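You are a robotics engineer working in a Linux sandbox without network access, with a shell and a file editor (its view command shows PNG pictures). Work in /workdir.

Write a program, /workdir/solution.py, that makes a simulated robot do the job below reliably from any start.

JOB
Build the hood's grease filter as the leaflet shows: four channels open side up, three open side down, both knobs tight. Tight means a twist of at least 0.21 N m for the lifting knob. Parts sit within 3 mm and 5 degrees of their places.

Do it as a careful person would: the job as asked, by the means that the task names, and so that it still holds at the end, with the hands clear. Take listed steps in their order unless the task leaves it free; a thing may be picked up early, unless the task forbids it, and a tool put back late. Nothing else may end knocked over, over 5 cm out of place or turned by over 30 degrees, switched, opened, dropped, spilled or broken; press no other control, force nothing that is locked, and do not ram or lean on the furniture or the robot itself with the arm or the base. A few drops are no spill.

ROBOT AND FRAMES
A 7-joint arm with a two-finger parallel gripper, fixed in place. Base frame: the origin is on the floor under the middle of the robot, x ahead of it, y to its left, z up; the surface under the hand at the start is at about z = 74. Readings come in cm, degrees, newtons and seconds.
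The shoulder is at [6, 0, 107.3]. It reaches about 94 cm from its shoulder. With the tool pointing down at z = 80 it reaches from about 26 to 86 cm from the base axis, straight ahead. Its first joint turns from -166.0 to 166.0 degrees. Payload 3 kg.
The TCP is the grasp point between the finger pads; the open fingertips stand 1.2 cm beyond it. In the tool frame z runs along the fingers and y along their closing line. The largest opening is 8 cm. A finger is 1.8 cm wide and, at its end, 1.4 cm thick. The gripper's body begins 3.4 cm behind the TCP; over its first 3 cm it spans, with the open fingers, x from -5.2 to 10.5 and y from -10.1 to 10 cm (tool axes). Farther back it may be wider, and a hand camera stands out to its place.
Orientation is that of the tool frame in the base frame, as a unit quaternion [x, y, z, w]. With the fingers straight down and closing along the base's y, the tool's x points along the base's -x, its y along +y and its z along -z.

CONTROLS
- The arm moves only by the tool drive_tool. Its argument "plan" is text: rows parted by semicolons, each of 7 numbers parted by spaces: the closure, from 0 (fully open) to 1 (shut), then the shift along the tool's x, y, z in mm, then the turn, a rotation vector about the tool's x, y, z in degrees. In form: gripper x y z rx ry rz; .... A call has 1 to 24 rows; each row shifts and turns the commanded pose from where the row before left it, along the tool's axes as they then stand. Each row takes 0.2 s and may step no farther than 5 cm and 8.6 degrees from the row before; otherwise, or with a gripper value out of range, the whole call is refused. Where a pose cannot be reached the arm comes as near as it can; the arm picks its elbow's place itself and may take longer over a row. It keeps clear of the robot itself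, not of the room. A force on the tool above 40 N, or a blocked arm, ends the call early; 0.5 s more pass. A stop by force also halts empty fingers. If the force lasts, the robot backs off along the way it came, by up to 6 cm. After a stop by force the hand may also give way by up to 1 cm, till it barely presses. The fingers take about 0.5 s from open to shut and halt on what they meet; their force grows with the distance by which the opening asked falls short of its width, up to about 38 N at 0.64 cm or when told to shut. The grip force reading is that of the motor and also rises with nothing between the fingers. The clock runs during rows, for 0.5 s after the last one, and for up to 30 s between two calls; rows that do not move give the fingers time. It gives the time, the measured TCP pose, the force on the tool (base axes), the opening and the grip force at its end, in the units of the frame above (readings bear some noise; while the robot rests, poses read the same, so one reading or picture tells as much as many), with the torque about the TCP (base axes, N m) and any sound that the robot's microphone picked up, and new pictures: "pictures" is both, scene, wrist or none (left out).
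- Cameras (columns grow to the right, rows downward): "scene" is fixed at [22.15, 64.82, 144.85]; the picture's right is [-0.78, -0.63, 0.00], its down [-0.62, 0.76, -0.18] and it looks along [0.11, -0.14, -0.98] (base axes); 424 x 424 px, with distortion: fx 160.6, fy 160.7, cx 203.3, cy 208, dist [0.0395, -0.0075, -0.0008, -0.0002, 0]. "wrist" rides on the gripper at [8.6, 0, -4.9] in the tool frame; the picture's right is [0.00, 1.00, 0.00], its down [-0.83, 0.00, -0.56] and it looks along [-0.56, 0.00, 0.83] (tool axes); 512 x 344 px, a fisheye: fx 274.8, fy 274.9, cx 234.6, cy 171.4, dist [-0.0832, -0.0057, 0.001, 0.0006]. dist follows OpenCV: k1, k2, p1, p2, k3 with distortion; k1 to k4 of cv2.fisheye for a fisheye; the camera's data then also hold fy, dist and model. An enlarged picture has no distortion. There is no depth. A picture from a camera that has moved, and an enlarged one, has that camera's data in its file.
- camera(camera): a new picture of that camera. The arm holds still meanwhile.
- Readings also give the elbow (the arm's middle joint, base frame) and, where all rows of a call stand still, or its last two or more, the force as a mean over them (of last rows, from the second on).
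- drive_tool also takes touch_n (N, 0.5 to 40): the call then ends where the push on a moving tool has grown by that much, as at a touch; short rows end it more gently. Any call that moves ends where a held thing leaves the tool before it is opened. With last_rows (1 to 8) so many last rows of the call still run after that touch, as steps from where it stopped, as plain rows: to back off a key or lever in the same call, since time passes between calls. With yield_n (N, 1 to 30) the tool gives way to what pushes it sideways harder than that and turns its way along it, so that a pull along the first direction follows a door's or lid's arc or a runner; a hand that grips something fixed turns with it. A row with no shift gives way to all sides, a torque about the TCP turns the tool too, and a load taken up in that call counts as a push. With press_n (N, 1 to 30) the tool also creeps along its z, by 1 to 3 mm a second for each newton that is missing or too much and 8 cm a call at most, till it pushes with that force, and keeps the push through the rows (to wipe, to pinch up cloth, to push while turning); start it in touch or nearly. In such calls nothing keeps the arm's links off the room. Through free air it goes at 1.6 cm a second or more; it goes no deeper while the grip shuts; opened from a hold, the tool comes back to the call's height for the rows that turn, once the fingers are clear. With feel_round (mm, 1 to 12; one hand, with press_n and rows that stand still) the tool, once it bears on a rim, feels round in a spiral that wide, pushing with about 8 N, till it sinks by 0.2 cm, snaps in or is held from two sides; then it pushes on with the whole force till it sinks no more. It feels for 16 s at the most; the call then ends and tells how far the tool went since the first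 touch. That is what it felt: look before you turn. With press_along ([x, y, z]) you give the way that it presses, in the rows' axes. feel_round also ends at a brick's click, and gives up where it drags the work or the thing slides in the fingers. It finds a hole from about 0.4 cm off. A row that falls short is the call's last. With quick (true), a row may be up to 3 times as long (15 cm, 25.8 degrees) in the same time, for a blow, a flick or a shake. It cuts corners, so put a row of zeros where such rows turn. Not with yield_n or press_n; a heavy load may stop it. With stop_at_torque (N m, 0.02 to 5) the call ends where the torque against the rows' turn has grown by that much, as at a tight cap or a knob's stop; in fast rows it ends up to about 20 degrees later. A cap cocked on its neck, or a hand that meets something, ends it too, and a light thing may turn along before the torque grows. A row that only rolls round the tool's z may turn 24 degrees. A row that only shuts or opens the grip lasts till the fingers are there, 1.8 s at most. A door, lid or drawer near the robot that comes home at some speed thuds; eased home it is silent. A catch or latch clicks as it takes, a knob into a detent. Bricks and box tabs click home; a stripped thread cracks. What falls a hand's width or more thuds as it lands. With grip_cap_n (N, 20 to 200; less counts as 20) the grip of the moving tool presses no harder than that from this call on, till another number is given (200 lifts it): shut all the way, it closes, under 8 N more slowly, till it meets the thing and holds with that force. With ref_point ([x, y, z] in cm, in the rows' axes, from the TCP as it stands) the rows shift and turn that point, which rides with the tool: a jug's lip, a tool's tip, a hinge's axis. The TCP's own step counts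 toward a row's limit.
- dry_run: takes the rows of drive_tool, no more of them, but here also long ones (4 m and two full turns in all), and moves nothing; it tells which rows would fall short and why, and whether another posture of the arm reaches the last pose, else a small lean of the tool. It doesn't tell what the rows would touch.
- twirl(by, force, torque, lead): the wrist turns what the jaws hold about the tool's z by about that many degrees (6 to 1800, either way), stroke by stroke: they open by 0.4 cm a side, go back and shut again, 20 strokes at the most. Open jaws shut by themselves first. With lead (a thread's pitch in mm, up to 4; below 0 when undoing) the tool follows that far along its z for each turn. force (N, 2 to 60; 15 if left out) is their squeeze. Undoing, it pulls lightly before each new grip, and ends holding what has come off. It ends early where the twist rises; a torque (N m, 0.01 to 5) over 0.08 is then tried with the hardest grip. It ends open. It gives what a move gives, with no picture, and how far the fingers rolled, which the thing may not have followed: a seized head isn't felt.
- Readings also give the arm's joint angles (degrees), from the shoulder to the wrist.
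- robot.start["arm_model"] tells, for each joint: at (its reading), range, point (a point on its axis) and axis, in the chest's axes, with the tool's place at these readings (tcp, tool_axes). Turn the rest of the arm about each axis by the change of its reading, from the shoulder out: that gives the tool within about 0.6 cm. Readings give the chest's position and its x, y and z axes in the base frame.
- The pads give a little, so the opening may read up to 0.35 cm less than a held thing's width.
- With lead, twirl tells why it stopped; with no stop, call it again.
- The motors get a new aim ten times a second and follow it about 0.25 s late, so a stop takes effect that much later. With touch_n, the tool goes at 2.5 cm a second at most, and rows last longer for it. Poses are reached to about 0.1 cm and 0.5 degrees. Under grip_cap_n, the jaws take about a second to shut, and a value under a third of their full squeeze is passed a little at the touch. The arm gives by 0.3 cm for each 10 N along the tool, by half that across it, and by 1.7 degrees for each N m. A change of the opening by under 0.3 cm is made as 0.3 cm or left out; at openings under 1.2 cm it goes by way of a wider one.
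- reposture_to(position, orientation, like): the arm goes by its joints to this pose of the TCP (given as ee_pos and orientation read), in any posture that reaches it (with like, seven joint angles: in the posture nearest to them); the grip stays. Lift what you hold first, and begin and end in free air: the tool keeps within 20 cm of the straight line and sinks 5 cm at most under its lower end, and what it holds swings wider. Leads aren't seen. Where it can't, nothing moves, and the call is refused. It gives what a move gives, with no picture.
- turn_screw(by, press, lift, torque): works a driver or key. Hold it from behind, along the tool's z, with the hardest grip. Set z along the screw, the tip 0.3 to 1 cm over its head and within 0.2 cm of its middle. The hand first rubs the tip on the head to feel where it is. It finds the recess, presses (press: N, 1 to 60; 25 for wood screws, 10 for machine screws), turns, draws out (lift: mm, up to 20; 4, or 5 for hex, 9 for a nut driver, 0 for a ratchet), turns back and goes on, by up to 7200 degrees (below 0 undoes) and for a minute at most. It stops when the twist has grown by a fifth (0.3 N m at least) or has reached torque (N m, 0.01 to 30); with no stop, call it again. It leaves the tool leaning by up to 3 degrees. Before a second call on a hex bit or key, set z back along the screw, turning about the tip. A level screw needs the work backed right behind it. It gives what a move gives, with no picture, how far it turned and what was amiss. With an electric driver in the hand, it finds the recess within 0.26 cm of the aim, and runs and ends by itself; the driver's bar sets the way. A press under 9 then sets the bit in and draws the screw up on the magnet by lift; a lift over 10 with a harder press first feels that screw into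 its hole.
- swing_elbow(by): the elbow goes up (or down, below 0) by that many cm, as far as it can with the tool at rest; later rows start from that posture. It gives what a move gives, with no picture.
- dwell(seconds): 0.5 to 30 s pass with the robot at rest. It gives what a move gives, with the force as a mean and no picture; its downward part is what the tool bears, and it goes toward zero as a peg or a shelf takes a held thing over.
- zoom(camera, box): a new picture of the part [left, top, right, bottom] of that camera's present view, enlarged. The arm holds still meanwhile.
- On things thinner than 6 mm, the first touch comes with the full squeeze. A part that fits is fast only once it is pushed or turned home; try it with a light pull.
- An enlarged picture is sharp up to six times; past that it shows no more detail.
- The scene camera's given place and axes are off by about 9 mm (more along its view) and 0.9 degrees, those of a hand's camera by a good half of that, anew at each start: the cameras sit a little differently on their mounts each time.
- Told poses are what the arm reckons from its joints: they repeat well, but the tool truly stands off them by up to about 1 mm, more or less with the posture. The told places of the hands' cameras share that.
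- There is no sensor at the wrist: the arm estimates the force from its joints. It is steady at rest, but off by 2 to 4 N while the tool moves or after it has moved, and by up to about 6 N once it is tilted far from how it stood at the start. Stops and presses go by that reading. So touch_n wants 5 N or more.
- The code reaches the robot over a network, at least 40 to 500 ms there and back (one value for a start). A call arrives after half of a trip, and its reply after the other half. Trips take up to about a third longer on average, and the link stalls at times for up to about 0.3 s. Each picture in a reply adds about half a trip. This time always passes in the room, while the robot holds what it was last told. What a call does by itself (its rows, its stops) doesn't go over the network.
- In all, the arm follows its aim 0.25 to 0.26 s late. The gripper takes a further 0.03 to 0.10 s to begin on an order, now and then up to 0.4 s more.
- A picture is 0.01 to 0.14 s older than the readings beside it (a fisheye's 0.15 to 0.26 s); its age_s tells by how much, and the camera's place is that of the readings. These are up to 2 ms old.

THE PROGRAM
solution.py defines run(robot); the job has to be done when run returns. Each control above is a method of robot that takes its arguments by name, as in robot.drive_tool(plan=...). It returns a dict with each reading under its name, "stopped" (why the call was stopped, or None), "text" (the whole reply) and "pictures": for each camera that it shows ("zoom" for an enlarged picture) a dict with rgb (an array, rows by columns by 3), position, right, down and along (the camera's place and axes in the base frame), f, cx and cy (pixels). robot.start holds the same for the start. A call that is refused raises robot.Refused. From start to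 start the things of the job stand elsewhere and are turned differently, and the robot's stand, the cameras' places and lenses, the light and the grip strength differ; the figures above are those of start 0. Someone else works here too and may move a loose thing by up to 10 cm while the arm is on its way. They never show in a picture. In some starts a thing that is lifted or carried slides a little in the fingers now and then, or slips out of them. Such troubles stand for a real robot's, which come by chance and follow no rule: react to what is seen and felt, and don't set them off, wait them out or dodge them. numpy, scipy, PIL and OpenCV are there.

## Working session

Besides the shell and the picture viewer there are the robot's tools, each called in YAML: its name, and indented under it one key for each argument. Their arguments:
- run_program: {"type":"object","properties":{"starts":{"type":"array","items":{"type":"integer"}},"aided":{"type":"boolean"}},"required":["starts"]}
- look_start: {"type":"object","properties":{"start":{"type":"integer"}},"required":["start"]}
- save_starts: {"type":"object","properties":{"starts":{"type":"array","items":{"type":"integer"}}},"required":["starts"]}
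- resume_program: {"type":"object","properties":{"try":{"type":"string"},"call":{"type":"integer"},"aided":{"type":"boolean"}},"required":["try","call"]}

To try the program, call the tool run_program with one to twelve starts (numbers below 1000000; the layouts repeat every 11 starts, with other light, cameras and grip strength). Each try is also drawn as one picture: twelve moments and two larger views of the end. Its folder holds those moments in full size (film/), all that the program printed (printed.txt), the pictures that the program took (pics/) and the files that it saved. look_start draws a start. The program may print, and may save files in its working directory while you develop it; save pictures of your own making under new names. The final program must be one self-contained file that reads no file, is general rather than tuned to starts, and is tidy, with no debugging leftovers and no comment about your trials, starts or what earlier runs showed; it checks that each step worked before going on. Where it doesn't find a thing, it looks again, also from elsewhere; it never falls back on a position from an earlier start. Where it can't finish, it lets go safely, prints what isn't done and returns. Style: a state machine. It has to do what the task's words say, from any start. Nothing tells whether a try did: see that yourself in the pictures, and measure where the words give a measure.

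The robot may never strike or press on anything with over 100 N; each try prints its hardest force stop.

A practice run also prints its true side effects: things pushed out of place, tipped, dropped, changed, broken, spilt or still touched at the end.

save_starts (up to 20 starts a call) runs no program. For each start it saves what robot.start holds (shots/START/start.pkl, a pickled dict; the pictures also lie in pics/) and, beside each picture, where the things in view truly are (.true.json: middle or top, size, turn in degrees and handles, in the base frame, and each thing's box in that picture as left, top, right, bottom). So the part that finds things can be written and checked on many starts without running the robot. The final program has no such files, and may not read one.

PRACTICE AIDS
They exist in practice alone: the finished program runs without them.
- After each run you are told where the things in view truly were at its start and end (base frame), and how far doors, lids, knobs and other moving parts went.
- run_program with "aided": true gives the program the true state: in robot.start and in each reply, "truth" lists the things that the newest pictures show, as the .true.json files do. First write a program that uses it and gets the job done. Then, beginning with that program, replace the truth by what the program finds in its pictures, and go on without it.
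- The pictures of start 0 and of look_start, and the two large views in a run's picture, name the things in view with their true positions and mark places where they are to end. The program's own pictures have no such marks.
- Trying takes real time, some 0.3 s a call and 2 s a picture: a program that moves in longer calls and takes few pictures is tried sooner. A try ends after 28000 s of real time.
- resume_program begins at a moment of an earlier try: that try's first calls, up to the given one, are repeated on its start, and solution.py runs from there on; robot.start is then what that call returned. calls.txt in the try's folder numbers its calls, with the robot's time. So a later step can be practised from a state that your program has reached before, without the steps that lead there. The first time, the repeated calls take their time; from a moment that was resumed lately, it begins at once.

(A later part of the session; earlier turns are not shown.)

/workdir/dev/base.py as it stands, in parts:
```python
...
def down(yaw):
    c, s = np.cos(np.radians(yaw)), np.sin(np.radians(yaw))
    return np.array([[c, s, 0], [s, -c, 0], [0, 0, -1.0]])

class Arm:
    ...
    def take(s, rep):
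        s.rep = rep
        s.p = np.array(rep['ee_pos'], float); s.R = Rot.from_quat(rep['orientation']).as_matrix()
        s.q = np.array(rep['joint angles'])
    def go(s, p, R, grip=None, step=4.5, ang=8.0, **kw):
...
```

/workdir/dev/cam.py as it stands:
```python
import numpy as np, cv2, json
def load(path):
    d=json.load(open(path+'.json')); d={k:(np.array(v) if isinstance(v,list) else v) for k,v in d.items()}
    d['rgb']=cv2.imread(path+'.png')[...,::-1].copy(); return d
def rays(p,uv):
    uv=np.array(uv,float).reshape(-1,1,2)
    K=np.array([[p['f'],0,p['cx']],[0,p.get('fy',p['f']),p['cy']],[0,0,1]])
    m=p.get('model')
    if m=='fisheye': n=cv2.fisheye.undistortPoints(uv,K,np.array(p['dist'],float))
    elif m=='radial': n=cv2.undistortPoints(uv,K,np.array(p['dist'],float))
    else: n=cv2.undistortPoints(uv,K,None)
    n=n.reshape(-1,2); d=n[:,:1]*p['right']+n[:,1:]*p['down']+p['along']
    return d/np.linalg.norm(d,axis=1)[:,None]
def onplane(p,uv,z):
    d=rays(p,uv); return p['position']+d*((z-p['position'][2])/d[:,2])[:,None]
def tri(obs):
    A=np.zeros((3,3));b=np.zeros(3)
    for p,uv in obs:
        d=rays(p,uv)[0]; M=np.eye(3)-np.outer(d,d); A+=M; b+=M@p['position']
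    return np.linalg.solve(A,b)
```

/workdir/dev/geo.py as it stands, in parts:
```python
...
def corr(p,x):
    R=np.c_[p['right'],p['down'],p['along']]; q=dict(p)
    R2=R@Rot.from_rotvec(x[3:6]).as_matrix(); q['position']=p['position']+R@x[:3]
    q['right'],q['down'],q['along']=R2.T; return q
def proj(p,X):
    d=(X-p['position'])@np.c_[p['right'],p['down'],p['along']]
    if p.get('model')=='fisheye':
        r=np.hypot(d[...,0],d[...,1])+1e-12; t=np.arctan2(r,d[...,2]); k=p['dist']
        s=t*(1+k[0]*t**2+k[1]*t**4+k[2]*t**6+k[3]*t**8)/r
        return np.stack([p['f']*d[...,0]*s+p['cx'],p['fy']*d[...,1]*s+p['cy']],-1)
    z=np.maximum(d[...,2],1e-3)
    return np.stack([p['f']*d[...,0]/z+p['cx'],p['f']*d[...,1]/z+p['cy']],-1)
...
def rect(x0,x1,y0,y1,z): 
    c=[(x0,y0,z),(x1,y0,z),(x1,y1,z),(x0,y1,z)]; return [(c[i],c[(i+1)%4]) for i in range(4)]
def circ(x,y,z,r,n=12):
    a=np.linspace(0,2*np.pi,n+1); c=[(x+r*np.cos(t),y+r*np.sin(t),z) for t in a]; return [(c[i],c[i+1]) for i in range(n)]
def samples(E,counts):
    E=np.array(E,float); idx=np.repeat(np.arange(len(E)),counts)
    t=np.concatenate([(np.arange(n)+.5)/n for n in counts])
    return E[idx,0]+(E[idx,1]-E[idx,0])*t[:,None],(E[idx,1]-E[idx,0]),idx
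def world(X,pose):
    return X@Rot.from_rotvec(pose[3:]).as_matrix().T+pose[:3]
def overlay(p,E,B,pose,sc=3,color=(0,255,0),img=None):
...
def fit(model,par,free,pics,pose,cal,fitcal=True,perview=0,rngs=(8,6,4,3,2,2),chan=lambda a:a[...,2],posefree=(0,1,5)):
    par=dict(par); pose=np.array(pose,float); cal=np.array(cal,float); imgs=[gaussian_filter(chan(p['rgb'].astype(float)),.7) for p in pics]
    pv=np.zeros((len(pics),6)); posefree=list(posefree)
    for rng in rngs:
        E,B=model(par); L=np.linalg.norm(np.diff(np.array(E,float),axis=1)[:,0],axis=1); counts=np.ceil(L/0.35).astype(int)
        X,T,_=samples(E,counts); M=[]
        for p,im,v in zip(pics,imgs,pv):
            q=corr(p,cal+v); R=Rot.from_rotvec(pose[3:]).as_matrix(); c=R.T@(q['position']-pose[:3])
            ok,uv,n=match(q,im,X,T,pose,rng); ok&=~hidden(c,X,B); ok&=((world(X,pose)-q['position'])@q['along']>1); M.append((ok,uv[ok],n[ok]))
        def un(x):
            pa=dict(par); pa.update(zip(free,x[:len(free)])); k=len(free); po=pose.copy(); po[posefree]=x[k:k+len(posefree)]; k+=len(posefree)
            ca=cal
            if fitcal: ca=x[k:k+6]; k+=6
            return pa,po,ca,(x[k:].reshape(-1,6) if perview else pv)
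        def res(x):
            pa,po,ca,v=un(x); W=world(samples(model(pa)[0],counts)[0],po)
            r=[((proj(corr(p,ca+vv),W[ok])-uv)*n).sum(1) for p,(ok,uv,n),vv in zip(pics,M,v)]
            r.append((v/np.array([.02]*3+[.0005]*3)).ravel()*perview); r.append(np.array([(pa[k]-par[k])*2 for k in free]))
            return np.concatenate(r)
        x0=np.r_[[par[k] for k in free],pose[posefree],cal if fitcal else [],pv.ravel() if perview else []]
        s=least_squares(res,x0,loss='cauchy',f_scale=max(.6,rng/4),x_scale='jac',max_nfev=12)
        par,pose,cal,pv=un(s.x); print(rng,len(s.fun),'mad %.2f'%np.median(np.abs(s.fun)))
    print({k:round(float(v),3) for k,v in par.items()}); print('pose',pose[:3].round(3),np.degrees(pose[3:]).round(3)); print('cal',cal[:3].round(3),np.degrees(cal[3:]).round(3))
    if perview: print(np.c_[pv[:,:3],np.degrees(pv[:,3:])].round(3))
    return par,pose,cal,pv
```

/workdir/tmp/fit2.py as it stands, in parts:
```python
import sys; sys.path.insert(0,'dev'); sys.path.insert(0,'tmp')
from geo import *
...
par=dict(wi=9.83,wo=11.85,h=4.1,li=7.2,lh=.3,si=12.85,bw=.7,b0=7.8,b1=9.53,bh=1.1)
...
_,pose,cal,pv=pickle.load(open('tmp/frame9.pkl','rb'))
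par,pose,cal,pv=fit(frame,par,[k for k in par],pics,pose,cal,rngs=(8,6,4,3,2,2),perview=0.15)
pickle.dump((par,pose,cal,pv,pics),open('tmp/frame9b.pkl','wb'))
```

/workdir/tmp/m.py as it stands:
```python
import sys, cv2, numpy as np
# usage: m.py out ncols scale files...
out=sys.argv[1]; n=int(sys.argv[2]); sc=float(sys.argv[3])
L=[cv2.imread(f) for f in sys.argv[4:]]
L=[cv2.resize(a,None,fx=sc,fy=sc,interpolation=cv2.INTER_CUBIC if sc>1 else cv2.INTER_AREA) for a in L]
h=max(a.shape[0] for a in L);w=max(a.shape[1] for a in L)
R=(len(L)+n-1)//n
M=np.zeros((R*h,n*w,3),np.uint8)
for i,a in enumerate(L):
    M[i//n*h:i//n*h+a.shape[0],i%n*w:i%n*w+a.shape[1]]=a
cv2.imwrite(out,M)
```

```bash
cd /workdir; python3 - <<'E'
import re
s=open('dev/geo.py').read()
old=s[s.index("        def res(x):"):s.index("        par,pose,cal,pv=un(s.x)")]
new='''        def res(x):
            pa,po,ca,v=un(x); W=world(samples(model(pa)[0],counts)[0],po)
            r=np.concatenate([((proj(corr(p,ca+vv),W[ok])-uv)*n).sum(1) for p,(ok,uv,n),vv in zip(pics,M,v)])
            c=max(.6,rng/4); r=np.sign(r)*c*np.sqrt(np.log1p((r/c)**2))
            return np.concatenate([r,(v/np.array([.02]*3+[.0005]*3)).ravel()*perview,np.array([(pa[k]-par[k])*2 for k in free])])
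        x0=np.r_[[par[k] for k in free],pose[posefree],cal if fitcal else [],pv.ravel() if perview else []]
        s=least_squares(res,x0,x_scale='jac',max_nfev=12)
'''
open('dev/geo.py','w').write(s.replace(old,new).replace("import sys;","import numpy as np; np.set_printoptions(suppress=True,linewidth=160)\nimport sys;"))
E
sed -i 's/perview=0.15/perview=0.7/' tmp/fit2.py; time python3 tmp/fit2.py
```

```text
8 8069 mad 0.33
6 8415 mad 0.30
4 8267 mad 0.28
3 8290 mad 0.27
2 8274 mad 0.25
2 8237 mad 0.24
{'wi': 9.834, 'wo': 11.86, 'h': 4.574, 'li': 7.211, 'lh': 0.805, 'si': 12.838, 'bw': 0.706, 'b0': 7.793, 'b1': 9.518, 'bh': 1.644}
pose [49.338 20.639 74.   ] [ 0.     0.    -3.813]
cal [ 0.063  1.109 -0.693] [-0.729  0.075 -0.74 ]
[[-0.035 -0.021  0.057 -0.038 -0.044 -0.004]
 [-0.009 -0.087  0.009  0.057 -0.003  0.025]
 [-0.048 -0.072 -0.003  0.052 -0.024 -0.035]
 [ 0.061 -0.001 -0.068  0.011  0.005  0.012]
 [-0.029 -0.066  0.013  0.079 -0.07   0.013]
 [-0.003 -0.042  0.102 -0.019  0.026 -0.053]
 [-0.028 -0.086  0.037  0.03  -0.015 -0.069]
 [-0.026  0.032  0.069 -0.052 -0.026 -0.035]
 [ 0.042 -0.022  0.039  0.035  0.037  0.072]
 [-0.017 -0.058  0.07   0.009 -0.038  0.019]
 [ 0.011 -0.093  0.097  0.018  0.001  0.013]
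 [ 0.002  0.013  0.02  -0.042  0.008 -0.003]
 [ 0.032 -0.037 -0.134  0.068 -0.039 -0.022]
 [-0.01   0.098 -0.153 -0.019  0.069  0.059]
 [ 0.049 -0.027  0.004  0.007  0.053  0.011]
 [-0.007 -0.015 -0.027  0.039 -0.021  0.007]
 [-0.034  0.169  0.015 -0.103 -0.014 -0.095]
 [ 0.019 -0.012 -0.093  0.04   0.018 -0.009]
 [-0.009  0.036  0.023 -0.025 -0.014  0.001]
 [ 0.071  0.012  0.01   0.011  0.081  0.062]
 [-0.037  0.101 -0.035 -0.049 -0.001  0.014]
 [ 0.019  0.166 -0.092 -0.065  0.025  0.017]
 [-0.012  0.013  0.038 -0.043 -0.013  0.   ]]
real	0m30.888s
user	0m45.396s
sys	0m0.348s
```

```bash
cd /workdir; cat > tmp/fit3.py <<'E'
import sys; sys.path.insert(0,'dev'); sys.path.insert(0,'tmp')
from geo import *
import pickle
par,pose,cal,pv,pics=pickle.load(open('tmp/frame9b.pkl','rb'))
cal=cal+pv[:11].mean(0)+np.r_[0,-.56*.5,.83*.5,0,0,0]
print(cal)
Z=lambda n:load('runs/004_start9/pics/%03d_zoom'%n)
def comb(p):
    E=[];B=[np.array([(-12.7,-.7,0),(12.7,.7,p['n'])])]
    for a,b in((-p['e'],-p['c']),(-p['b'],-p['a']),(p['a'],p['b']),(p['c'],p['e'])):
        E+=rect(a,b,-p['w'],p['w'],p['h']); B+=[np.array([(a,-p['w'],0),(b,p['w'],p['h'])])]
    for a,b in((-p['c'],-p['b']),(-p['a'],p['a']),(p['b'],p['c'])):
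        for s in(1,-1): E+=[((a+.2,s*p['w2'],p['n']),(b-.2,s*p['w2'],p['n']))]
    return E,B
pics=[Z(n) for n in(54,58,63,68)]
cp=dict(e=12.6,c=8.2,b=3.8,a=2.2,w=.6,w2=.7,h=1.7,n=.6)
red=lambda a:a[...,0]-1.2*a[...,1]
_,po,_,pv=fit(comb,cp,[],pics,[58.9,50.4,74,0,0,-np.pi/2],cal,fitcal=False,chan=red,rngs=(10,6))
cp,po,_,pv=fit(comb,cp,list(cp),pics,po,cal,fitcal=False,chan=red,perview=1)
for n,p,v in zip(range(4),pics,pv): cv2.imwrite('tmp/oc%d.png'%n,overlay(corr(p,cal+v),*comb(cp),po,sc=2)[...,::-1])
def rail(p):
    E=rect(-p['l'],p['l'],-p['w'],p['w'],p['h'])
    for x in(-p['hx'],p['hx']): E+=circ(x,p['hy'],p['h'],p['r'])
    E+=circ(0,p['hy'],p['h'],p['r0'])
    return E,[]
pics=[Z(n) for n in(73,77,82,102)]
rp=dict(l=12.7,w=1.8,h=.9,hx=10,hy=.7,r=.3,r0=.3)
_,po,_,pv=fit(rail,rp,[],pics,[58.8,-12.8,74,0,0,-np.pi/2],cal,fitcal=False,rngs=(12,8,6))
rp,po,_,pv=fit(rail,rp,list(rp),pics,po,cal,fitcal=False,perview=1,rngs=(8,6,4,3,2,2))
for n,p,v in zip(range(4),pics,pv): cv2.imwrite('tmp/or%d.png'%n,overlay(corr(p,cal+v),*rail(rp),po,sc=2)[...,::-1])
pickle.dump(cal,open('tmp/cal9c.pkl','wb'))
E
python3 tmp/fit3.py; python3 tmp/m.py tmp/a.png 2 0.9 tmp/oc1.png tmp/oc3.png tmp/or1.png tmp/or2.png
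```

```text
[ 0.05531906  0.78180853 -0.23921898 -0.01242899  0.0010765  -0.01297931]
10 552 mad 1.68
6 558 mad 1.40
{'e': 12.6, 'c': 8.2, 'b': 3.8, 'a': 2.2, 'w': 0.6, 'w2': 0.7, 'h': 1.7, 'n': 0.6}
pose [58.848 50.214 74.   ] [  0.      0.    -89.802]
cal [ 0.055  0.782 -0.239] [-0.712  0.062 -0.744]
8 564 mad 0.26
6 588 mad 0.22
4 587 mad 0.25
3 587 mad 0.24
2 588 mad 0.23
2 588 mad 0.24
{'e': 12.625, 'c': 8.062, 'b': 3.869, 'a': 2.091, 'w': 0.705, 'w2': 0.717, 'h': 1.622, 'n': 0.639}
pose [58.794 50.226 74.   ] [  0.      0.    -89.878]
cal [ 0.055  0.782 -0.239] [-0.712  0.062 -0.744]
[[ 0.009  0.141  0.031 -0.122  0.006  0.002]
 [-0.018 -0.04   0.     0.03  -0.015  0.002]
 [-0.014 -0.07   0.006  0.055 -0.014 -0.018]
 [ 0.046  0.027  0.003 -0.016  0.036 -0.005]]
12 616 mad 1.17
8 622 mad 1.03
6 615 mad 0.95
{'l': 12.7, 'w': 1.8, 'h': 0.9, 'hx': 10.0, 'hy': 0.7, 'r': 0.3, 'r0': 0.3}
pose [ 58.919 -12.796  74.   ] [  0.     0.   -90.34]
cal [ 0.055  0.782 -0.239] [-0.712  0.062 -0.744]
8 629 mad 0.26
6 628 mad 0.24
4 629 mad 0.25
3 630 mad 0.25
2 630 mad 0.24
2 630 mad 0.24
{'l': 12.675, 'w': 1.809, 'h': 1.114, 'hx': 9.977, 'hy': 0.702, 'r': 0.369, 'r0': 0.371}
pose [ 58.774 -12.718  74.   ] [  0.      0.    -90.293]
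cal [ 0.055  0.782 -0.239] [-0.712  0.062 -0.744]
[[ 0.023  0.003  0.005 -0.003  0.019  0.02 ]
 [ 0.022 -0.013  0.002  0.009  0.015  0.001]
 [ 0.023  0.034 -0.016 -0.022  0.011  0.007]
 [-0.03  -0.03   0.005  0.039 -0.043 -0.014]]
```

View /workdir/tmp/a.png

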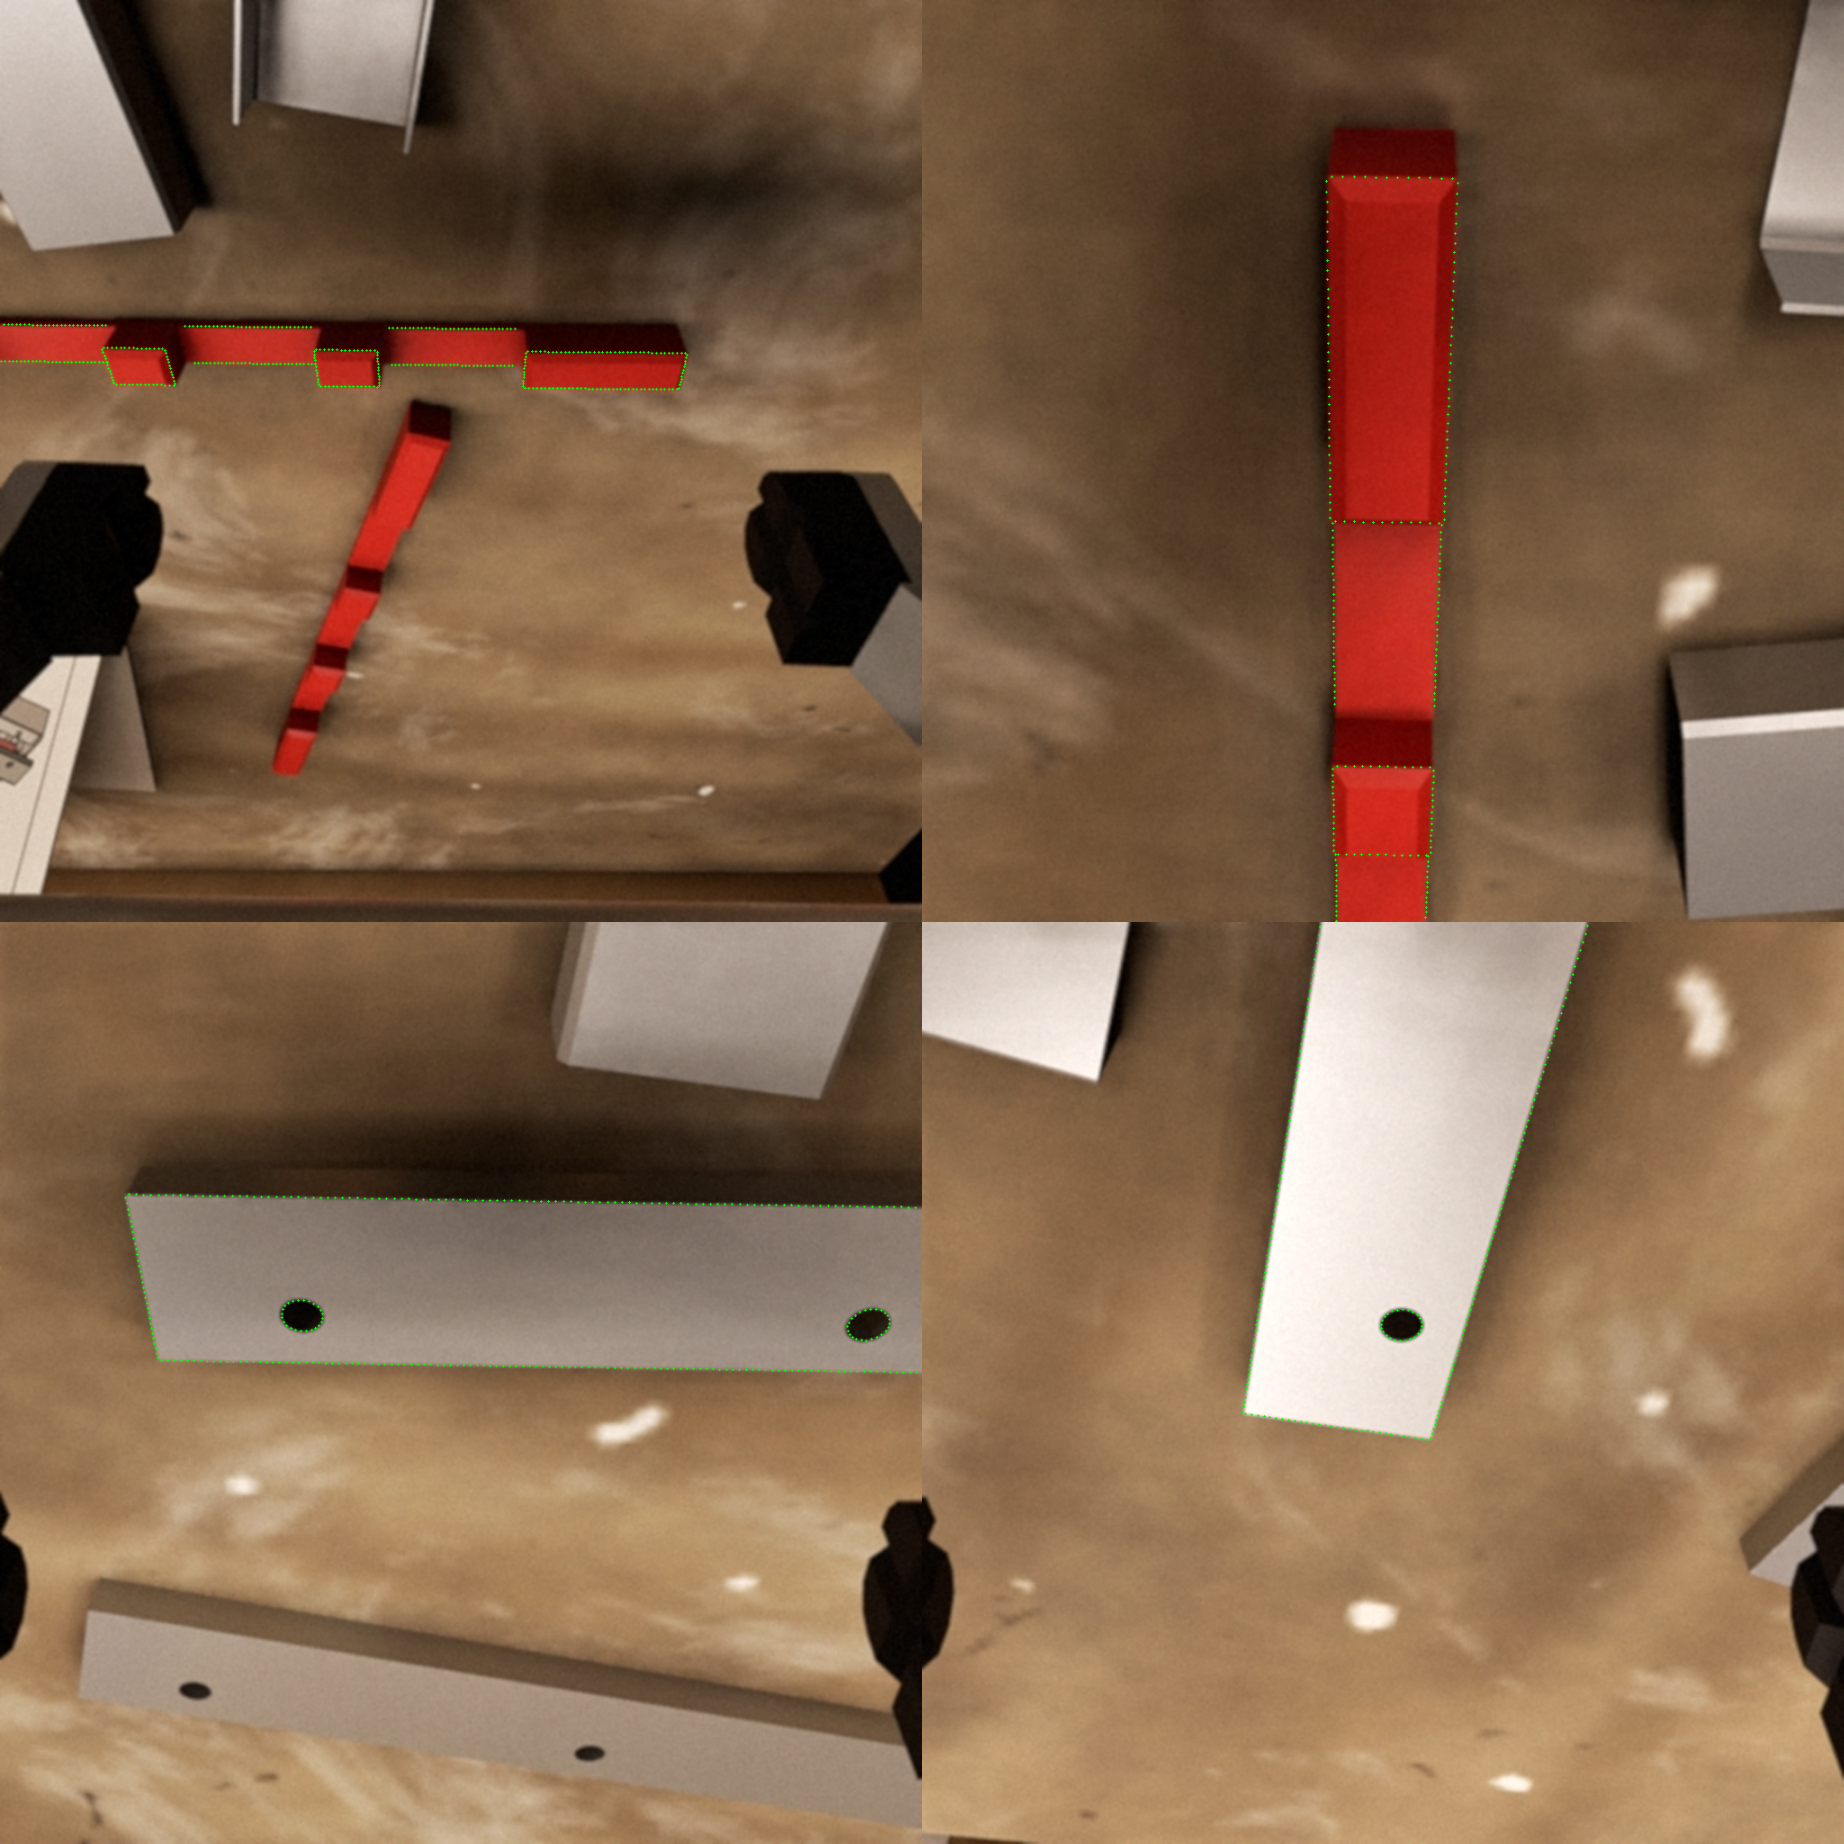

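```bash
cd /workdir; cat > dev/ex2.py <<'E'
CAMR = np.array([[0, -0.8267, -0.5626], [1, 0, 0], [0, -0.5626, 0.8267]])
def show(tag, rep):
    print(tag, rep['time_s'], rep['ee_pos'], rep['orientation'], rep['wrist_force'], rep['moment'], rep['finger_gap'], rep['grasp_force'], rep['stopped'])
def run(robot):
    a = Arm(robot)
    def d(plan, **kw):
        r = robot.drive_tool(plan=plan, **kw); a.take(r); show(plan[:40], r); return r
    a.go([46, 21, 98], down(176))
    for i in range(3): d('0 0 0 0 0 0 0')
    for i in range(4): a.go([46, 21, 98], down(176))
    for i in range(4): d('0 0.3 0 0 0 0 0')
    for i in range(4): d('0 -0.3 0 0 0 0 0')
    for i in range(4): d('0 0 0.3 0 0 0 0')
    for i in range(4): d('0 0 0 0 0 0 0.1')
    for i in range(4): d('0 0 0 0 0 0 -0.1')
    for i in range(4): d('0 0 0 0 0 0.1 0')
    robot.camera(camera='wrist')
    for box in ([85, 0, 385, 264], [135, 40, 335, 240], [110, 10, 210, 110], [0, 0, 511, 343],[60, 0, 410, 343]):
        r = robot.zoom(camera='wrist', box=box); print(r['text'], r['pictures']['zoom']['f'])
    # table touch in the frame's opening
    a.go([49.5, 20.8, 84], down(176), grip=1.0)
    a.go([49.5, 20.8, 77], down(176))
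    d('1 0 0 0 0 0 0;1 0 0 0 0 0 0', pictures='both')
    r = d(';'.join(['1 0 0 1.5 0 0 0'] * 20), touch_n=5); print(r['text'])
    d('1 0 0 0 0 0 0;1 0 0 0 0 0 0')
    for i in range(4): d('1 0 0 0.5 0 0 0;1 0 0 0 0 0 0;1 0 0 0 0 0 0')
    for i in range(8): d('1 0 0 -0.5 0 0 0;1 0 0 0 0 0 0;1 0 0 0 0 0 0')
    a.go([49.5, 20.8, 88], down(176))
    # channel
    c = np.array([44.1, -7.6]); R = down(182)
    p = c + R[:2, 0] * 2
    a.go([*p, 88], R, grip=0.35)
    a.go([*p, 80], R); a.go([*p, 80], R, pictures='wrist')
    a.go([*p, 75.6], R, touch_n=8); a.go([*p, 75.6], R, pictures='both')
    r = d('1 0 0 0 0 0 0', grip_cap_n=20); print(r['text']); a.grip = 1
    d('1 0 0 0 0 0 0;1 0 0 0 0 0 0', pictures='wrist')
    a.go([*p, 83], R); r = d('1 0 0 0 0 0 0;1 0 0 0 0 0 0', pictures='both'); print(r['text'], r['truth'])
    robot.zoom(camera='wrist', box=[85, 0, 385, 300])
    F = np.array([49.34, 20.64]); R = down(266.1); ex = np.array([np.cos(np.radians(-3.9)), np.sin(np.radians(-3.9))])
    p = F + 3 * ex + R[:2, 0] * 2
    a.go([*p, 83], R); a.go([*p, 83], R); d('1 0 0 0 0 0 0;1 0 0 0 0 0 0', pictures='both')
    a.go([*p, 80], R); a.go([*p, 80], R); d('1 0 0 0 0 0 0;1 0 0 0 0 0 0', pictures='both')
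    robot.zoom(camera='scene', box=[165, 120, 285, 240])
    r = a.go([*p, 75.6], R, touch_n=6, step=0.25); print(r['text'])
    r = d('1 0 0 0 0 0 0;1 0 0 0 0 0 0', pictures='both'); print(r['truth'])
    robot.zoom(camera='scene', box=[165, 120, 285, 240])
    for g in (0.5, 0.46, 0.42): r = d('%f 0 0 0 0 0 0' % g); a.grip = g
    a.go([*p, 88], R); r = d('0.42 0 0 0 0 0 0', pictures='both'); print(r['truth'])
E
cat dev/base.py dev/ex2.py > solution.py
```

```text
(no output)
```

run_program:
  starts: [9]
  aided: true

```text
start 9: the program ran to its end; ended at 81 s after 81 calls; force stops 0; side effects: none; picture: runs/005_start9/film.png
truly, at the start (base frame, cm): filter frame middle [49.5, 20.8, 77.2], turned 176.0 degrees; baffle channel middle [45.0, 37.7, 74.8], turned -92.0 degrees; baffle channel middle [44.2, -7.5, 74.8], turned -88.0 degrees; baffle channel middle [42.4, 55.2, 74.8], turned -100.0 degrees; baffle channel middle [37.4, 73.1, 74.8], turned 166.0 degrees; baffle channel middle [45.0, -0.2, 74.8], turned 91.0 degrees; baffle channel middle [45.2, 46.3, 74.8], turned 98.0 degrees; baffle channel middle [45.1, -15.3, 74.8], turned 82.0 degrees; spacer comb middle [59.0, 50.5, 74.8], turned -90.0 degrees; end rail middle [58.9, -12.7, 74.4], turned -90.0 degrees; spacer comb middle [73.9, 52.0, 74.8], turned 163.0 degrees; end rail middle [73.2, -16.3, 74.4], turned -105.0 degrees; lifting knob middle [44.1, -28.4, 74.9], turned 179.0 degrees; lifting knob middle [37.2, -27.5, 74.9], turned 101.0 degrees
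truly, at the end (base frame, cm): filter frame middle [49.5, 20.7, 77.2], turned 176.0 degrees; baffle channel middle [45.0, 37.7, 74.8], turned -92.0 degrees; baffle channel middle [52.4, 20.5, 75.1], turned -4.0 degrees; baffle channel middle [42.4, 55.2, 74.8], turned -100.0 degrees; baffle channel middle [37.4, 73.1, 74.8], turned 166.0 degrees; baffle channel middle [45.0, -0.2, 74.8], turned 91.0 degrees; baffle channel middle [45.2, 46.3, 74.8], turned 98.0 degrees; baffle channel middle [45.1, -15.3, 74.8], turned 82.0 degrees; spacer comb middle [59.0, 50.5, 74.8], turned -90.0 degrees; end rail middle [58.9, -12.7, 74.4], turned -90.0 degrees; spacer comb middle [73.9, 52.0, 74.8], turned 163.0 degrees; end rail middle [73.2, -16.3, 74.4], turned -105.0 degrees; lifting knob middle [44.1, -28.4, 74.9], turned 179.0 degrees; lifting knob middle [37.2, -27.5, 74.9], turned 101.0 degrees; leaflet middle [79.3, 20.6, 87.3], turned -98.0 degrees
 [-0.683, 0.731, -0.003, -0.002] [0.1, 0.2, 1.5] [-0.04, 0.05, 0.06] 4.29 0.0 None
0.420000 0 0 0 0 0 0 78.7 [52.16, 18.43, 75.83] [-0.683, 0.731, -0.003, -0.002] [0.2, 0.3, 1.5] [-0.05, 0.06, 0.06] 4.59 0.0 None
go [52.2  18.44 88.  ] -> [52.13 18.37 88.04] ang err 0.25 [  6.2  10.3  15.  138.2  -4.8  31.8 -61.1] [-0.3, 0.9, 0.9] 4.59 None
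0.42 0 0 0 0 0 0 80.7 [52.14, 18.34, 87.99] [-0.683, 0.73, 0.001, 0.0] [-1.0, 1.1, 0.6] [-0.18, 0.0, 0.01] 4.59 0.1 None
[{'name': 'filter frame', 'centre': [49.5, 20.7, 77.2], 'size': [26.2, 23.8, 6.5], 'yaw': 176.0, 'tilt': 0, 'foot_top_z': [74.0, 80.5]}, {'name': 'baffle channel', 'centre': [45.0, 37.7, 74.8], 'size': [4.0, 19.1, 1.6], 'yaw': -92.0, 'tilt': 0, 'foot_top_z': [74.0, 75.6]}, {'name': 'baffle channel', 'centre': [52.4, 20.5, 75.1], 'size': [4.0, 19.1, 1.6], 'yaw': -4.0, 'tilt': 0, 'foot_top_z': [74.3, 75.9]}, {'name': 'baffle channel', 'centre': [42.4, 55.2, 74.8], 'size': [4.0, 19.1, 1.6], 'yaw': -100.0, 'tilt': 0, 'foot_top_z': [74.0, 75.6]}, {'name': 'baffle channel', 'centre': [37.4, 73.1, 74.8], 'size': [4.0, 19.1, 1.6], 'yaw': 166.0, 'tilt': 0, 'foot_top_z': [74.0, 75.6]}, {'name': 'baffle channel', 'centre': [45.0, -0.2, 74.8], 'size': [4.0, 19.1, 1.6], 'yaw': 91.0, 'tilt': 180, 'foot_top_z': [74.0, 75.6]}, {'name': 'baffle channel', 'centre': [45.2, 46.3, 74.8], 'size': [4.0, 19.1, 1.6], 'yaw': 98.0, 'tilt': 180, 'foot_top_z': [74.0, 75.6]}, {'name': 'baffle channel', 'centre': [45.1, -15.3, 74.8], 'size': [4.0, 19.1, 1.6], 'yaw': 82.0, 'tilt': 180, 'foot_top_z': [74.0, 75.6]}, {'name': 'spacer comb', 'centre': [59.0, 50.5, 74.8], 'size': [25.4, 1.4, 1.7], 'yaw': -90.0, 'tilt': 0, 'foot_top_z': [74.0, 75.7]}, {'name': 'end rail', 'centre': [58.9, -12.7, 74.4], 'size': [25.4, 3.6, 0.9], 'yaw': -90.0, 'tilt': 0, 'foot_top_z': [74.0, 74.9]}, {'name': 'spacer comb', 'centre': [73.9, 52.0, 74.8], 'size': [25.4, 1.4, 1.7], 'yaw': 163.0, 'tilt': 0, 'foot_top_z': [74.0, 75.7]}, {'name': 'end rail', 'centre': [73.2, -16.3, 74.4], 'size': [25.4, 3.6, 0.9], 'yaw': -105.0, 'tilt': 0, 'foot_top_z': [74.0, 74.9]}, {'name': 'lifting knob', 'centre': [44.1, -28.4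, 74.9], 'size': [3.0, 3.0, 1.8], 'yaw': 179.0, 'tilt': 0, 'foot_top_z': [74.0, 75.8]}, {'name': 'lifting knob', 'centre': [37.2, -27.5, 74.9], 'size': [3.0, 3.0, 1.8], 'yaw': 101.0, 'tilt': 0, 'foot_top_z': [74.0, 75.8]}, {'name': 'leaflet', 'centre': [79.3, 20.6, 87.3], 'size': [42.0, 19.3, 26.5], 'yaw': -98.0, 'tilt': 0, 'foot_top_z': [74.0, 100.5]}]
```

```bash
cd /workdir; cut -c1-330 runs/005_start9/printed.txt | grep -v '^\(time_s\|ee_pos\|orientation\|wrist_force\|moment\|finger_gap\|grasp_force\|elbow\|chest\|joint\)'; ls runs/005_start9/pics/*.png | xargs -n1 basename | tr '\n' ' '
```

```text
go [46. 21. 98.] -> [46.04 20.99 98.03] ang err 0.21 [ 16.   -9.   11.6 143.4   2.7  45.6  29.7] [-1.0, -0.2, 1.7] 8.01 None
0 0 0 0 0 0 0 4.2 [45.97, 21.04, 98.02] [0.036, 0.999, 0.001, -0.001] [-0.9, -0.1, 0.7] [0.07, -0.14, 0.0] 8.01 0.1 None
0 0 0 0 0 0 0 5.0 [45.97, 21.03, 98.02] [0.036, 0.999, 0.001, -0.001] [-1.1, -0.1, 0.7] [0.07, -0.16, 0.0] 8.01 0.1 None
0 0 0 0 0 0 0 5.8 [45.97, 21.03, 98.02] [0.036, 0.999, 0.001, -0.001] [-1.0, 0.0, 0.7] [0.06, -0.15, 0.0] 8.01 0.0 None
go [46. 21. 98.] -> [46.05 20.97 97.95] ang err 0.21 [ 16.   -9.   11.7 143.4   2.7  45.5  29.8] [-0.5, 0.1, 1.3] 8.01 None
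go [46. 21. 98.] -> [46.01 21.02 97.98] ang err 0.61 [ 16.   -9.2  11.8 143.6   2.1  45.2  29.8] [-2.2, 0.3, 1.2] 8.01 None
go [46. 21. 98.] -> [46.01 21.   97.97] ang err 0.21 [ 16.   -9.   11.7 143.5   2.7  45.5  29.8] [-1.3, 0.7, 0.0] 8.01 None
go [46. 21. 98.] -> [45.97 21.03 98.08] ang err 0.21 [ 16.   -9.2  11.7 143.4   2.7  45.6  29.8] [-0.7, 1.0, -0.3] 8.01 None
0 0.3 0 0 0 0 0 9.6 [45.9, 21.01, 98.05] [0.036, 0.999, 0.001, -0.001] [-0.9, 1.4, -0.2] [-0.36, -0.08, 0.01] 8.01 0.1 None
0 0.3 0 0 0 0 0 10.3 [45.91, 20.99, 98.05] [0.036, 0.999, 0.0, -0.001] [-1.2, 1.5, -0.1] [-0.38, -0.1, 0.01] 8.01 0.0 None
0 0.3 0 0 0 0 0 11.1 [45.82, 21.07, 98.07] [0.036, 0.999, 0.001, -0.001] [-1.0, 0.9, 0.3] [-0.23, -0.17, 0.06] 8.01 0.0 None
0 0.3 0 0 0 0 0 11.8 [45.82, 21.06, 98.07] [0.036, 0.999, 0.001, -0.001] [-0.8, 0.8, 0.2] [-0.22, -0.15, 0.06] 8.01 0.0 None
0 -0.3 0 0 0 0 0 12.6 [45.82, 21.06, 98.06] [0.036, 0.999, 0.0, -0.001] [-0.9, 0.8, 0.2] [-0.22, -0.16, 0.06] 8.01 0.2 None
0 -0.3 0 0 0 0 0 13.4 [45.9, 20.96, 98.05] [0.036, 0.999, 0.0, -0.001] [-1.0, 1.0, 0.6] [-0.16, -0.14, -0.06] 8.01 0.0 None
0 -0.3 0 0 0 0 0 14.2 [45.9, 20.97, 98.05] [0.036, 0.999, 0.001, -0.001] [-1.2, 1.0, 0.5] [-0.16, -0.16, -0.06] 8.01 0.1 None
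0 -0.3 0 0 0 0 0 14.9 [45.91, 20.97, 98.06] [0.036, 0.999, 0.001, -0.001] [-1.1, 1.1, 0.5] [-0.17, -0.15, -0.06] 8.01 0.0 None
0 0 0.3 0 0 0 0 15.7 [45.91, 20.97, 98.05] [0.036, 0.999, 0.001, -0.001] [-0.9, 1.1, 0.5] [-0.18, -0.13, -0.06] 8.01 0.0 None
0 0 0.3 0 0 0 0 16.4 [45.97, 21.06, 98.06] [0.036, 0.999, 0.0, -0.001] [-1.8, -0.3, 2.0] [-0.18, -0.28, 0.03] 8.01 0.0 None
0 0 0.3 0 0 0 0 17.2 [45.97, 21.06, 98.07] [0.036, 0.999, 0.0, -0.001] [-1.6, -0.1, 2.1] [-0.2, -0.26, 0.03] 8.01 0.1 None
0 0 0.3 0 0 0 0 18.0 [45.97, 21.06, 98.07] [0.036, 0.999, 0.001, -0.001] [-1.7, -0.2, 1.9] [-0.19, -0.28, 0.03] 8.01 0.1 None
0 0 0 0 0 0 0.1 18.7 [45.97, 21.06, 98.07] [0.036, 0.999, 0.0, -0.001] [-1.7, -0.2, 2.0] [-0.19, -0.27, 0.02] 8.01 0.2 None
0 0 0 0 0 0 0.1 19.5 [45.97, 21.06, 98.07] [0.036, 0.999, 0.0, -0.001] [-1.8, -0.2, 1.9] [-0.19, -0.28, 0.02] 8.01 0.0 None
0 0 0 0 0 0 0.1 20.3 [45.97, 21.06, 98.07] [0.036, 0.999, 0.001, -0.001] [-1.7, -0.2, 1.9] [-0.19, -0.27, 0.02] 8.01 0.0 None
0 0 0 0 0 0 0.1 21.0 [45.97, 21.06, 98.07] [0.04, 0.999, 0.0, -0.001] [-1.3, -1.0, 1.8] [-0.05, -0.28, -0.09] 8.01 0.1 None
0 0 0 0 0 0 -0.1 21.8 [45.97, 21.06, 98.07] [0.04, 0.999, 0.0, -0.001] [-1.3, -0.9, 1.9] [-0.06, -0.28, -0.08] 8.01 0.1 None
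0 0 0 0 0 0 -0.1 22.6 [45.97, 21.06, 98.07] [0.036, 0.999, 0.001, -0.001] [-1.7, 0.0, 1.6] [-0.14, -0.31, -0.13] 8.01 0.1 None
0 0 0 0 0 0 -0.1 23.3 [45.97, 21.06, 98.07] [0.036, 0.999, 0.0, -0.001] [-1.7, 0.1, 1.6] [-0.16, -0.31, -0.13] 8.01 0.1 None
0 0 0 0 0 0 -0.1 24.1 [45.97, 21.06, 98.07] [0.036, 0.999, 0.0, -0.001] [-1.6, 0.1, 1.6] [-0.15, -0.3, -0.13] 8.01 0.1 None
0 0 0 0 0 0.1 0 24.8 [45.97, 21.06, 98.07] [0.036, 0.999, 0.0, -0.001] [-1.7, 0.0, 1.7] [-0.15, -0.31, -0.13] 8.01 0.1 None
0 0 0 0 0 0.1 0 25.6 [45.97, 21.06, 98.07] [0.036, 0.999, 0.0, -0.001] [-1.7, 0.0, 1.5] [-0.15, -0.31, -0.12] 8.01 0.1 None
0 0 0 0 0 0.1 0 26.4 [45.97, 21.06, 98.07] [0.036, 0.999, 0.0, -0.001] [-1.7, 0.1, 1.6] [-0.16, -0.31, -0.13] 8.01 0.1 None
0 0 0 0 0 0.1 0 27.2 [45.97, 21.06, 98.07] [0.036, 0.999, 0.0, -0.001] [-1.6, 0.1, 1.6] [-0.15, -0.3, -0.13] 8.01 0.1 None
1.15 times; it has an f, cx and cy of its own 315.0
2.15 times; it has an f, cx and cy of its own 590.4
3.33 times; it has an f, cx and cy of its own 915.9
0.43 times; it has an f, cx and cy of its own 119.4
0.89 times; it has an f, cx and cy of its own 244.8
go [49.5 20.8 84. ] -> [49.43 20.85 83.94] ang err 0.59 [ 15.2  14.4   9.7 140.6  -5.7  25.8  33.8] [-1.5, 1.4, 0.7] 0.0 None
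go [49.5 20.8 77. ] -> [49.53 20.86 77.07] ang err 0.46 [ 17.4  25.4   6.5 138.8  -9.8  16.   36.4] [-0.5, 0.8, 0.7] 0.0 None
1 0 0 0 0 0 0;1 0 0 0 0 0 0 31.1 [49.44, 20.83, 77.01] [0.032, 0.999, 0.002, 0.002] [-0.6, 0.7, 0.3] [-0.25, 0.07, 0.04] 0.0 29.6 None
1 0 0 1.5 0 0 0;1 0 0 1.5 0 0 0;1 0 0 1. 34.7 [49.45, 20.82, 75.07] [0.031, 1.0, 0.002, 0.002] [-0.4, 0.9, 2.0] [0.01, 0.03, 0.19] 0.0 29.4 stopped in row 15: the force on the tool changed by as much as was asked; the commanded pose now lies on the row's line, as far along as the tool got
stopped in row 15: the force on the tool changed by as much as was asked; the commanded pose now lies on the row's line, as far along as the tool got
1 0 0 0 0 0 0;1 0 0 0 0 0 0 35.7 [49.45, 20.82, 75.07] [0.032, 0.999, 0.001, 0.002] [-0.5, 1.2, 1.5] [0.01, 0.02, 0.19] 0.0 29.4 None
1 0 0 0.5 0 0 0;1 0 0 0 0 0 0;1 0 0 0 0  36.8 [49.45, 20.82, 75.07] [0.032, 0.999, 0.001, 0.002] [-0.4, 1.0, 1.6] [0.02, 0.04, 0.18] 0.0 29.3 None
1 0 0 0.5 0 0 0;1 0 0 0 0 0 0;1 0 0 0 0  38.0 [49.45, 20.82, 75.07] [0.032, 0.999, 0.001, 0.001] [-1.1, 0.6, 4.0] [-0.01, 0.04, 0.18] 0.0 29.2 None
1 0 0 0.5 0 0 0;1 0 0 0 0 0 0;1 0 0 0 0  39.4 [49.45, 20.82, 75.07] [0.032, 0.999, 0.001, 0.001] [-1.9, 0.2, 6.5] [-0.05, 0.1, 0.17] 0.0 29.1 None
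1 0 0 0.5 0 0 0;1 0 0 0 0 0 0;1 0 0 0 0  40.6 [49.45, 20.82, 75.07] [0.032, 0.999, 0.001, 0.001] [-1.9, 0.3, 6.4] [-0.05, 0.09, 0.17] 0.0 29.9 None
1 0 0 -0.5 0 0 0;1 0 0 0 0 0 0;1 0 0 0 0 41.7 [49.45, 20.82, 75.07] [0.032, 0.999, 0.001, 0.001] [-1.7, 0.2, 6.6] [-0.04, 0.11, 0.17] 0.0 29.8 None
1 0 0 -0.5 0 0 0;1 0 0 0 0 0 0;1 0 0 0 0 42.9 [49.45, 20.82, 75.07] [0.032, 0.999, 0.001, 0.001] [-1.1, 0.7, 4.3] [-0.03, 0.06, 0.17] 0.0 29.2 None
1 0 0 -0.5 0 0 0;1 0 0 0 0 0 0;1 0 0 0 0 44.1 [49.45, 20.82, 75.07] [0.032, 0.999, 0.001, 0.001] [-1.0, 0.6, 4.3] [-0.03, 0.07, 0.17] 0.0 29.1 None
1 0 0 -0.5 0 0 0;1 0 0 0 0 0 0;1 0 0 0 0 45.2 [49.45, 20.82, 75.07] [0.032, 0.999, 0.001, 0.002] [-0.4, 0.9, 1.5] [0.02, 0.02, 0.18] 0.0 29.1 None
1 0 0 -0.5 0 0 0;1 0 0 0 0 0 0;1 0 0 0 0 46.4 [49.45, 20.82, 75.07] [0.032, 0.999, 0.001, 0.002] [-0.5, 0.8, 1.5] [0.01, 0.02, 0.18] 0.0 29.0 None
1 0 0 -0.5 0 0 0;1 0 0 0 0 0 0;1 0 0 0 0 47.6 [49.44, 20.84, 75.18] [0.032, 0.999, 0.001, 0.002] [-0.2, 1.0, 1.5] [0.04, 0.08, 0.04] 0.0 29.9 None
1 0 0 -0.5 0 0 0;1 0 0 0 0 0 0;1 0 0 0 0 48.7 [49.44, 20.84, 75.18] [0.032, 0.999, 0.001, 0.002] [-0.3, 1.1, 1.7] [0.04, 0.07, 0.05] 0.0 28.7 None
1 0 0 -0.5 0 0 0;1 0 0 0 0 0 0;1 0 0 0 0 49.9 [49.42, 20.84, 75.29] [0.032, 0.999, 0.001, 0.002] [0.1, 1.3, 0.8] [-0.15, 0.28, 0.01] 0.0 29.2 None
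go [49.5 20.8 88. ] -> [49.56 20.78 87.96] ang err 0.48 [ 13.7   8.4  11.4 140.9  -2.5  31.   31.4] [-0.3, 0.9, 0.0] 0.0 None
go [42.1  -7.67 88.  ] -> [42.06 -7.72 88.14] ang err 0.47 [ -4.8  -7.9  -7.8 161.9  -2.1  26.  -13.1] [0.2, 1.4, 1.3] 5.25 None
go [42.1  -7.67 80.  ] -> [42.24 -7.77 80.  ] ang err 0.40 [ -4.7   9.7  -6.1 160.4   4.4   9.9 -16.8] [0.6, 0.1, 2.2] 5.25 None
go [42.1  -7.67 80.  ] -> [42.02 -7.66 79.95] ang err 0.40 [ -4.6   9.6  -6.1 160.7   4.3   9.5 -16.6] [1.2, 0.2, 1.6] 5.25 None
go [42.1  -7.67 75.6 ] -> [42.08 -7.62 75.61] ang err 0.50 [-1.010e+01  1.950e+01 -1.000e-01  1.581e+02  8.100e+00  2.700e+00
 -2.020e+01] [-0.6, 1.1, 1.8] 5.25 None
go [42.1  -7.67 75.6 ] -> [42.19 -7.67 75.64] ang err 0.54 [ -8.1  19.6  -1.9 158.1   7.4   2.3 -19.6] [0.2, 2.0, 0.5] 5.25 None
1 0 0 0 0 0 0 59.3 [42.18, -7.68, 75.63] [-0.02, 1.0, -0.002, 0.001] [0.3, 1.5, 0.5] [-0.21, 0.05, 0.07] 3.96 20.1 None
mean force: [0.11, 1.53, 0.62]
1 0 0 0 0 0 0;1 0 0 0 0 0 0 60.3 [42.17, -7.68, 75.63] [-0.02, 1.0, -0.002, 0.001] [-0.1, 1.9, 0.4] [-0.2, 0.07, 0.12] 3.96 19.8 None
go [42.1  -7.67 83.  ] -> [42.04 -7.69 83.02] ang err 0.38 [ -2.8   2.8  -8.9 161.4   1.3  16.1 -14.7] [-0.4, 0.5, -1.4] 3.96 None
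1 0 0 0 0 0 0;1 0 0 0 0 0 0 62.3 [42.06, -7.7, 82.98] [-0.016, 1.0, 0.0, -0.003] [-0.1, 0.5, -1.5] [-0.07, 0.02, 0.08] 3.96 19.6 None
mean force: [-0.29, 0.44, -1.49]
go [52.2  18.44 83.  ] -> [52.22 18.6  83.1 ] ang err 0.24 [  8.7  17.6  12.1 137.7  -8.4  25.  -58.1] [-0.8, -0.3, -0.5] 3.96 None
go [52.2  18.44 83.  ] -> [52.22 18.3  83.03] ang err 0.24 [  8.4  17.6  12.1 137.9  -8.5  24.8 -58.4] [-0.9, 1.3, -0.1] 3.96 None
1 0 0 0 0 0 0;1 0 0 0 0 0 0 67.0 [52.22, 18.33, 82.98] [-0.682, 0.731, 0.0, 0.002] [-0.9, 1.2, -0.4] [-0.12, 0.02, -0.03] 3.96 20.0 None
go [52.2  18.44 80.  ] -> [52.22 18.47 79.99] ang err 0.53 [ 10.   22.4  10.3 136.7 -11.3  21.8 -56.4] [-0.9, 1.9, -0.2] 3.96 None
go [52.2  18.44 80.  ] -> [52.15 18.43 80.01] ang err 0.43 [  9.5  22.3  10.7 137.  -10.5  21.4 -56.5] [-0.9, 0.7, -0.2] 3.96 None
1 0 0 0 0 0 0;1 0 0 0 0 0 0 69.6 [52.13, 18.42, 79.99] [-0.68, 0.733, 0.002, 0.001] [-0.9, 0.6, -0.2] [-0.01, 0.0, -0.02] 3.96 20.2 None
go [52.2  18.44 75.6 ] -> [52.15 18.44 75.83] ang err 0.36 [ 11.2  28.9   8.4 135.2 -13.1  16.6 -55. ] [-1.0, 0.0, 2.0] 3.96 stopped in row 18: the force on the tool changed by as much as was asked; the commanded pose now lies on the row's line, as far along as the tool got
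stopped in row 18: the force on the tool changed by as much as was asked; the commanded pose now lies on the row's line, as far along as the tool got
1 0 0 0 0 0 0;1 0 0 0 0 0 0 75.2 [52.15, 18.44, 75.83] [-0.683, 0.731, 0.003, 0.001] [-1.0, 0.4, 2.1] [0.05, -0.15, 0.15] 3.96 19.4 None
[{'name': 'filter frame', 'centre': [49.5, 20.7, 77.2], 'size': [26.2, 23.8, 6.5], 'yaw': 176.0, 'tilt': 0, 'foot_top_z': [74.0, 80.5]}, {'name': 'baffle channel', 'centre': [45.0, 37.7, 74.8], 'size': [4.0, 19.1, 1.6], 'yaw': -92.0, 'tilt': 0, 'foot_top_z': [74.0, 75.6]}, {'name': 'baffle channel', 'centre': [52.4, 20.5, 75.1],
0.500000 0 0 0 0 0 0 76.7 [52.16, 18.43, 75.83] [-0.683, 0.731, -0.003, -0.002] [0.3, 0.1, 1.3] [-0.04, 0.06, 0.04] 3.99 1.4 None
0.460000 0 0 0 0 0 0 77.5 [52.16, 18.43, 75.83] [-0.683, 0.731, -0.003, -0.002] [0.1, 0.2, 1.5] [-0.04, 0.05, 0.06] 4.29 0.0 None
0.420000 0 0 0 0 0 0 78.7 [52.16, 18.43, 75.83] [-0.683, 0.731, -0.003, -0.002] [0.2, 0.3, 1.5] [-0.05, 0.06, 0.06] 4.59 0.0 None
go [52.2  18.44 88.  ] -> [52.13 18.37 88.04] ang err 0.25 [  6.2  10.3  15.  138.2  -4.8  31.8 -61.1] [-0.3, 0.9, 0.9] 4.59 None
0.42 0 0 0 0 0 0 80.7 [52.14, 18.34, 87.99] [-0.683, 0.73, 0.001, 0.0] [-1.0, 1.1, 0.6] [-0.18, 0.0, 0.01] 4.59 0.1 None
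[{'name': 'filter frame', 'centre': [49.5, 20.7, 77.2], 'size': [26.2, 23.8, 6.5], 'yaw': 176.0, 'tilt': 0, 'foot_top_z': [74.0, 80.5]}, {'name': 'baffle channel', 'centre': [45.0, 37.7, 74.8], 'size': [4.0, 19.1, 1.6], 'yaw': -92.0, 'tilt': 0, 'foot_top_z': [74.0, 75.6]}, {'name': 'baffle channel', 'centre': [52.4, 20.5, 75.1],
000_scene.png 000_wrist.png 038_wrist.png 039_zoom.png 040_zoom.png 041_zoom.png 042_zoom.png 043_zoom.png 046_scene.png 046_wrist.png 068_wrist.png 070_scene.png 070_wrist.png 072_wrist.png 074_scene.png 074_wrist.png 075_zoom.png 078_scene.png 078_wrist.png 081_scene.png 081_wrist.png 082_zoom.png 084_scene.png 084_wrist.png 085_zoom.png 090_scene.png 090_wrist.png 
```

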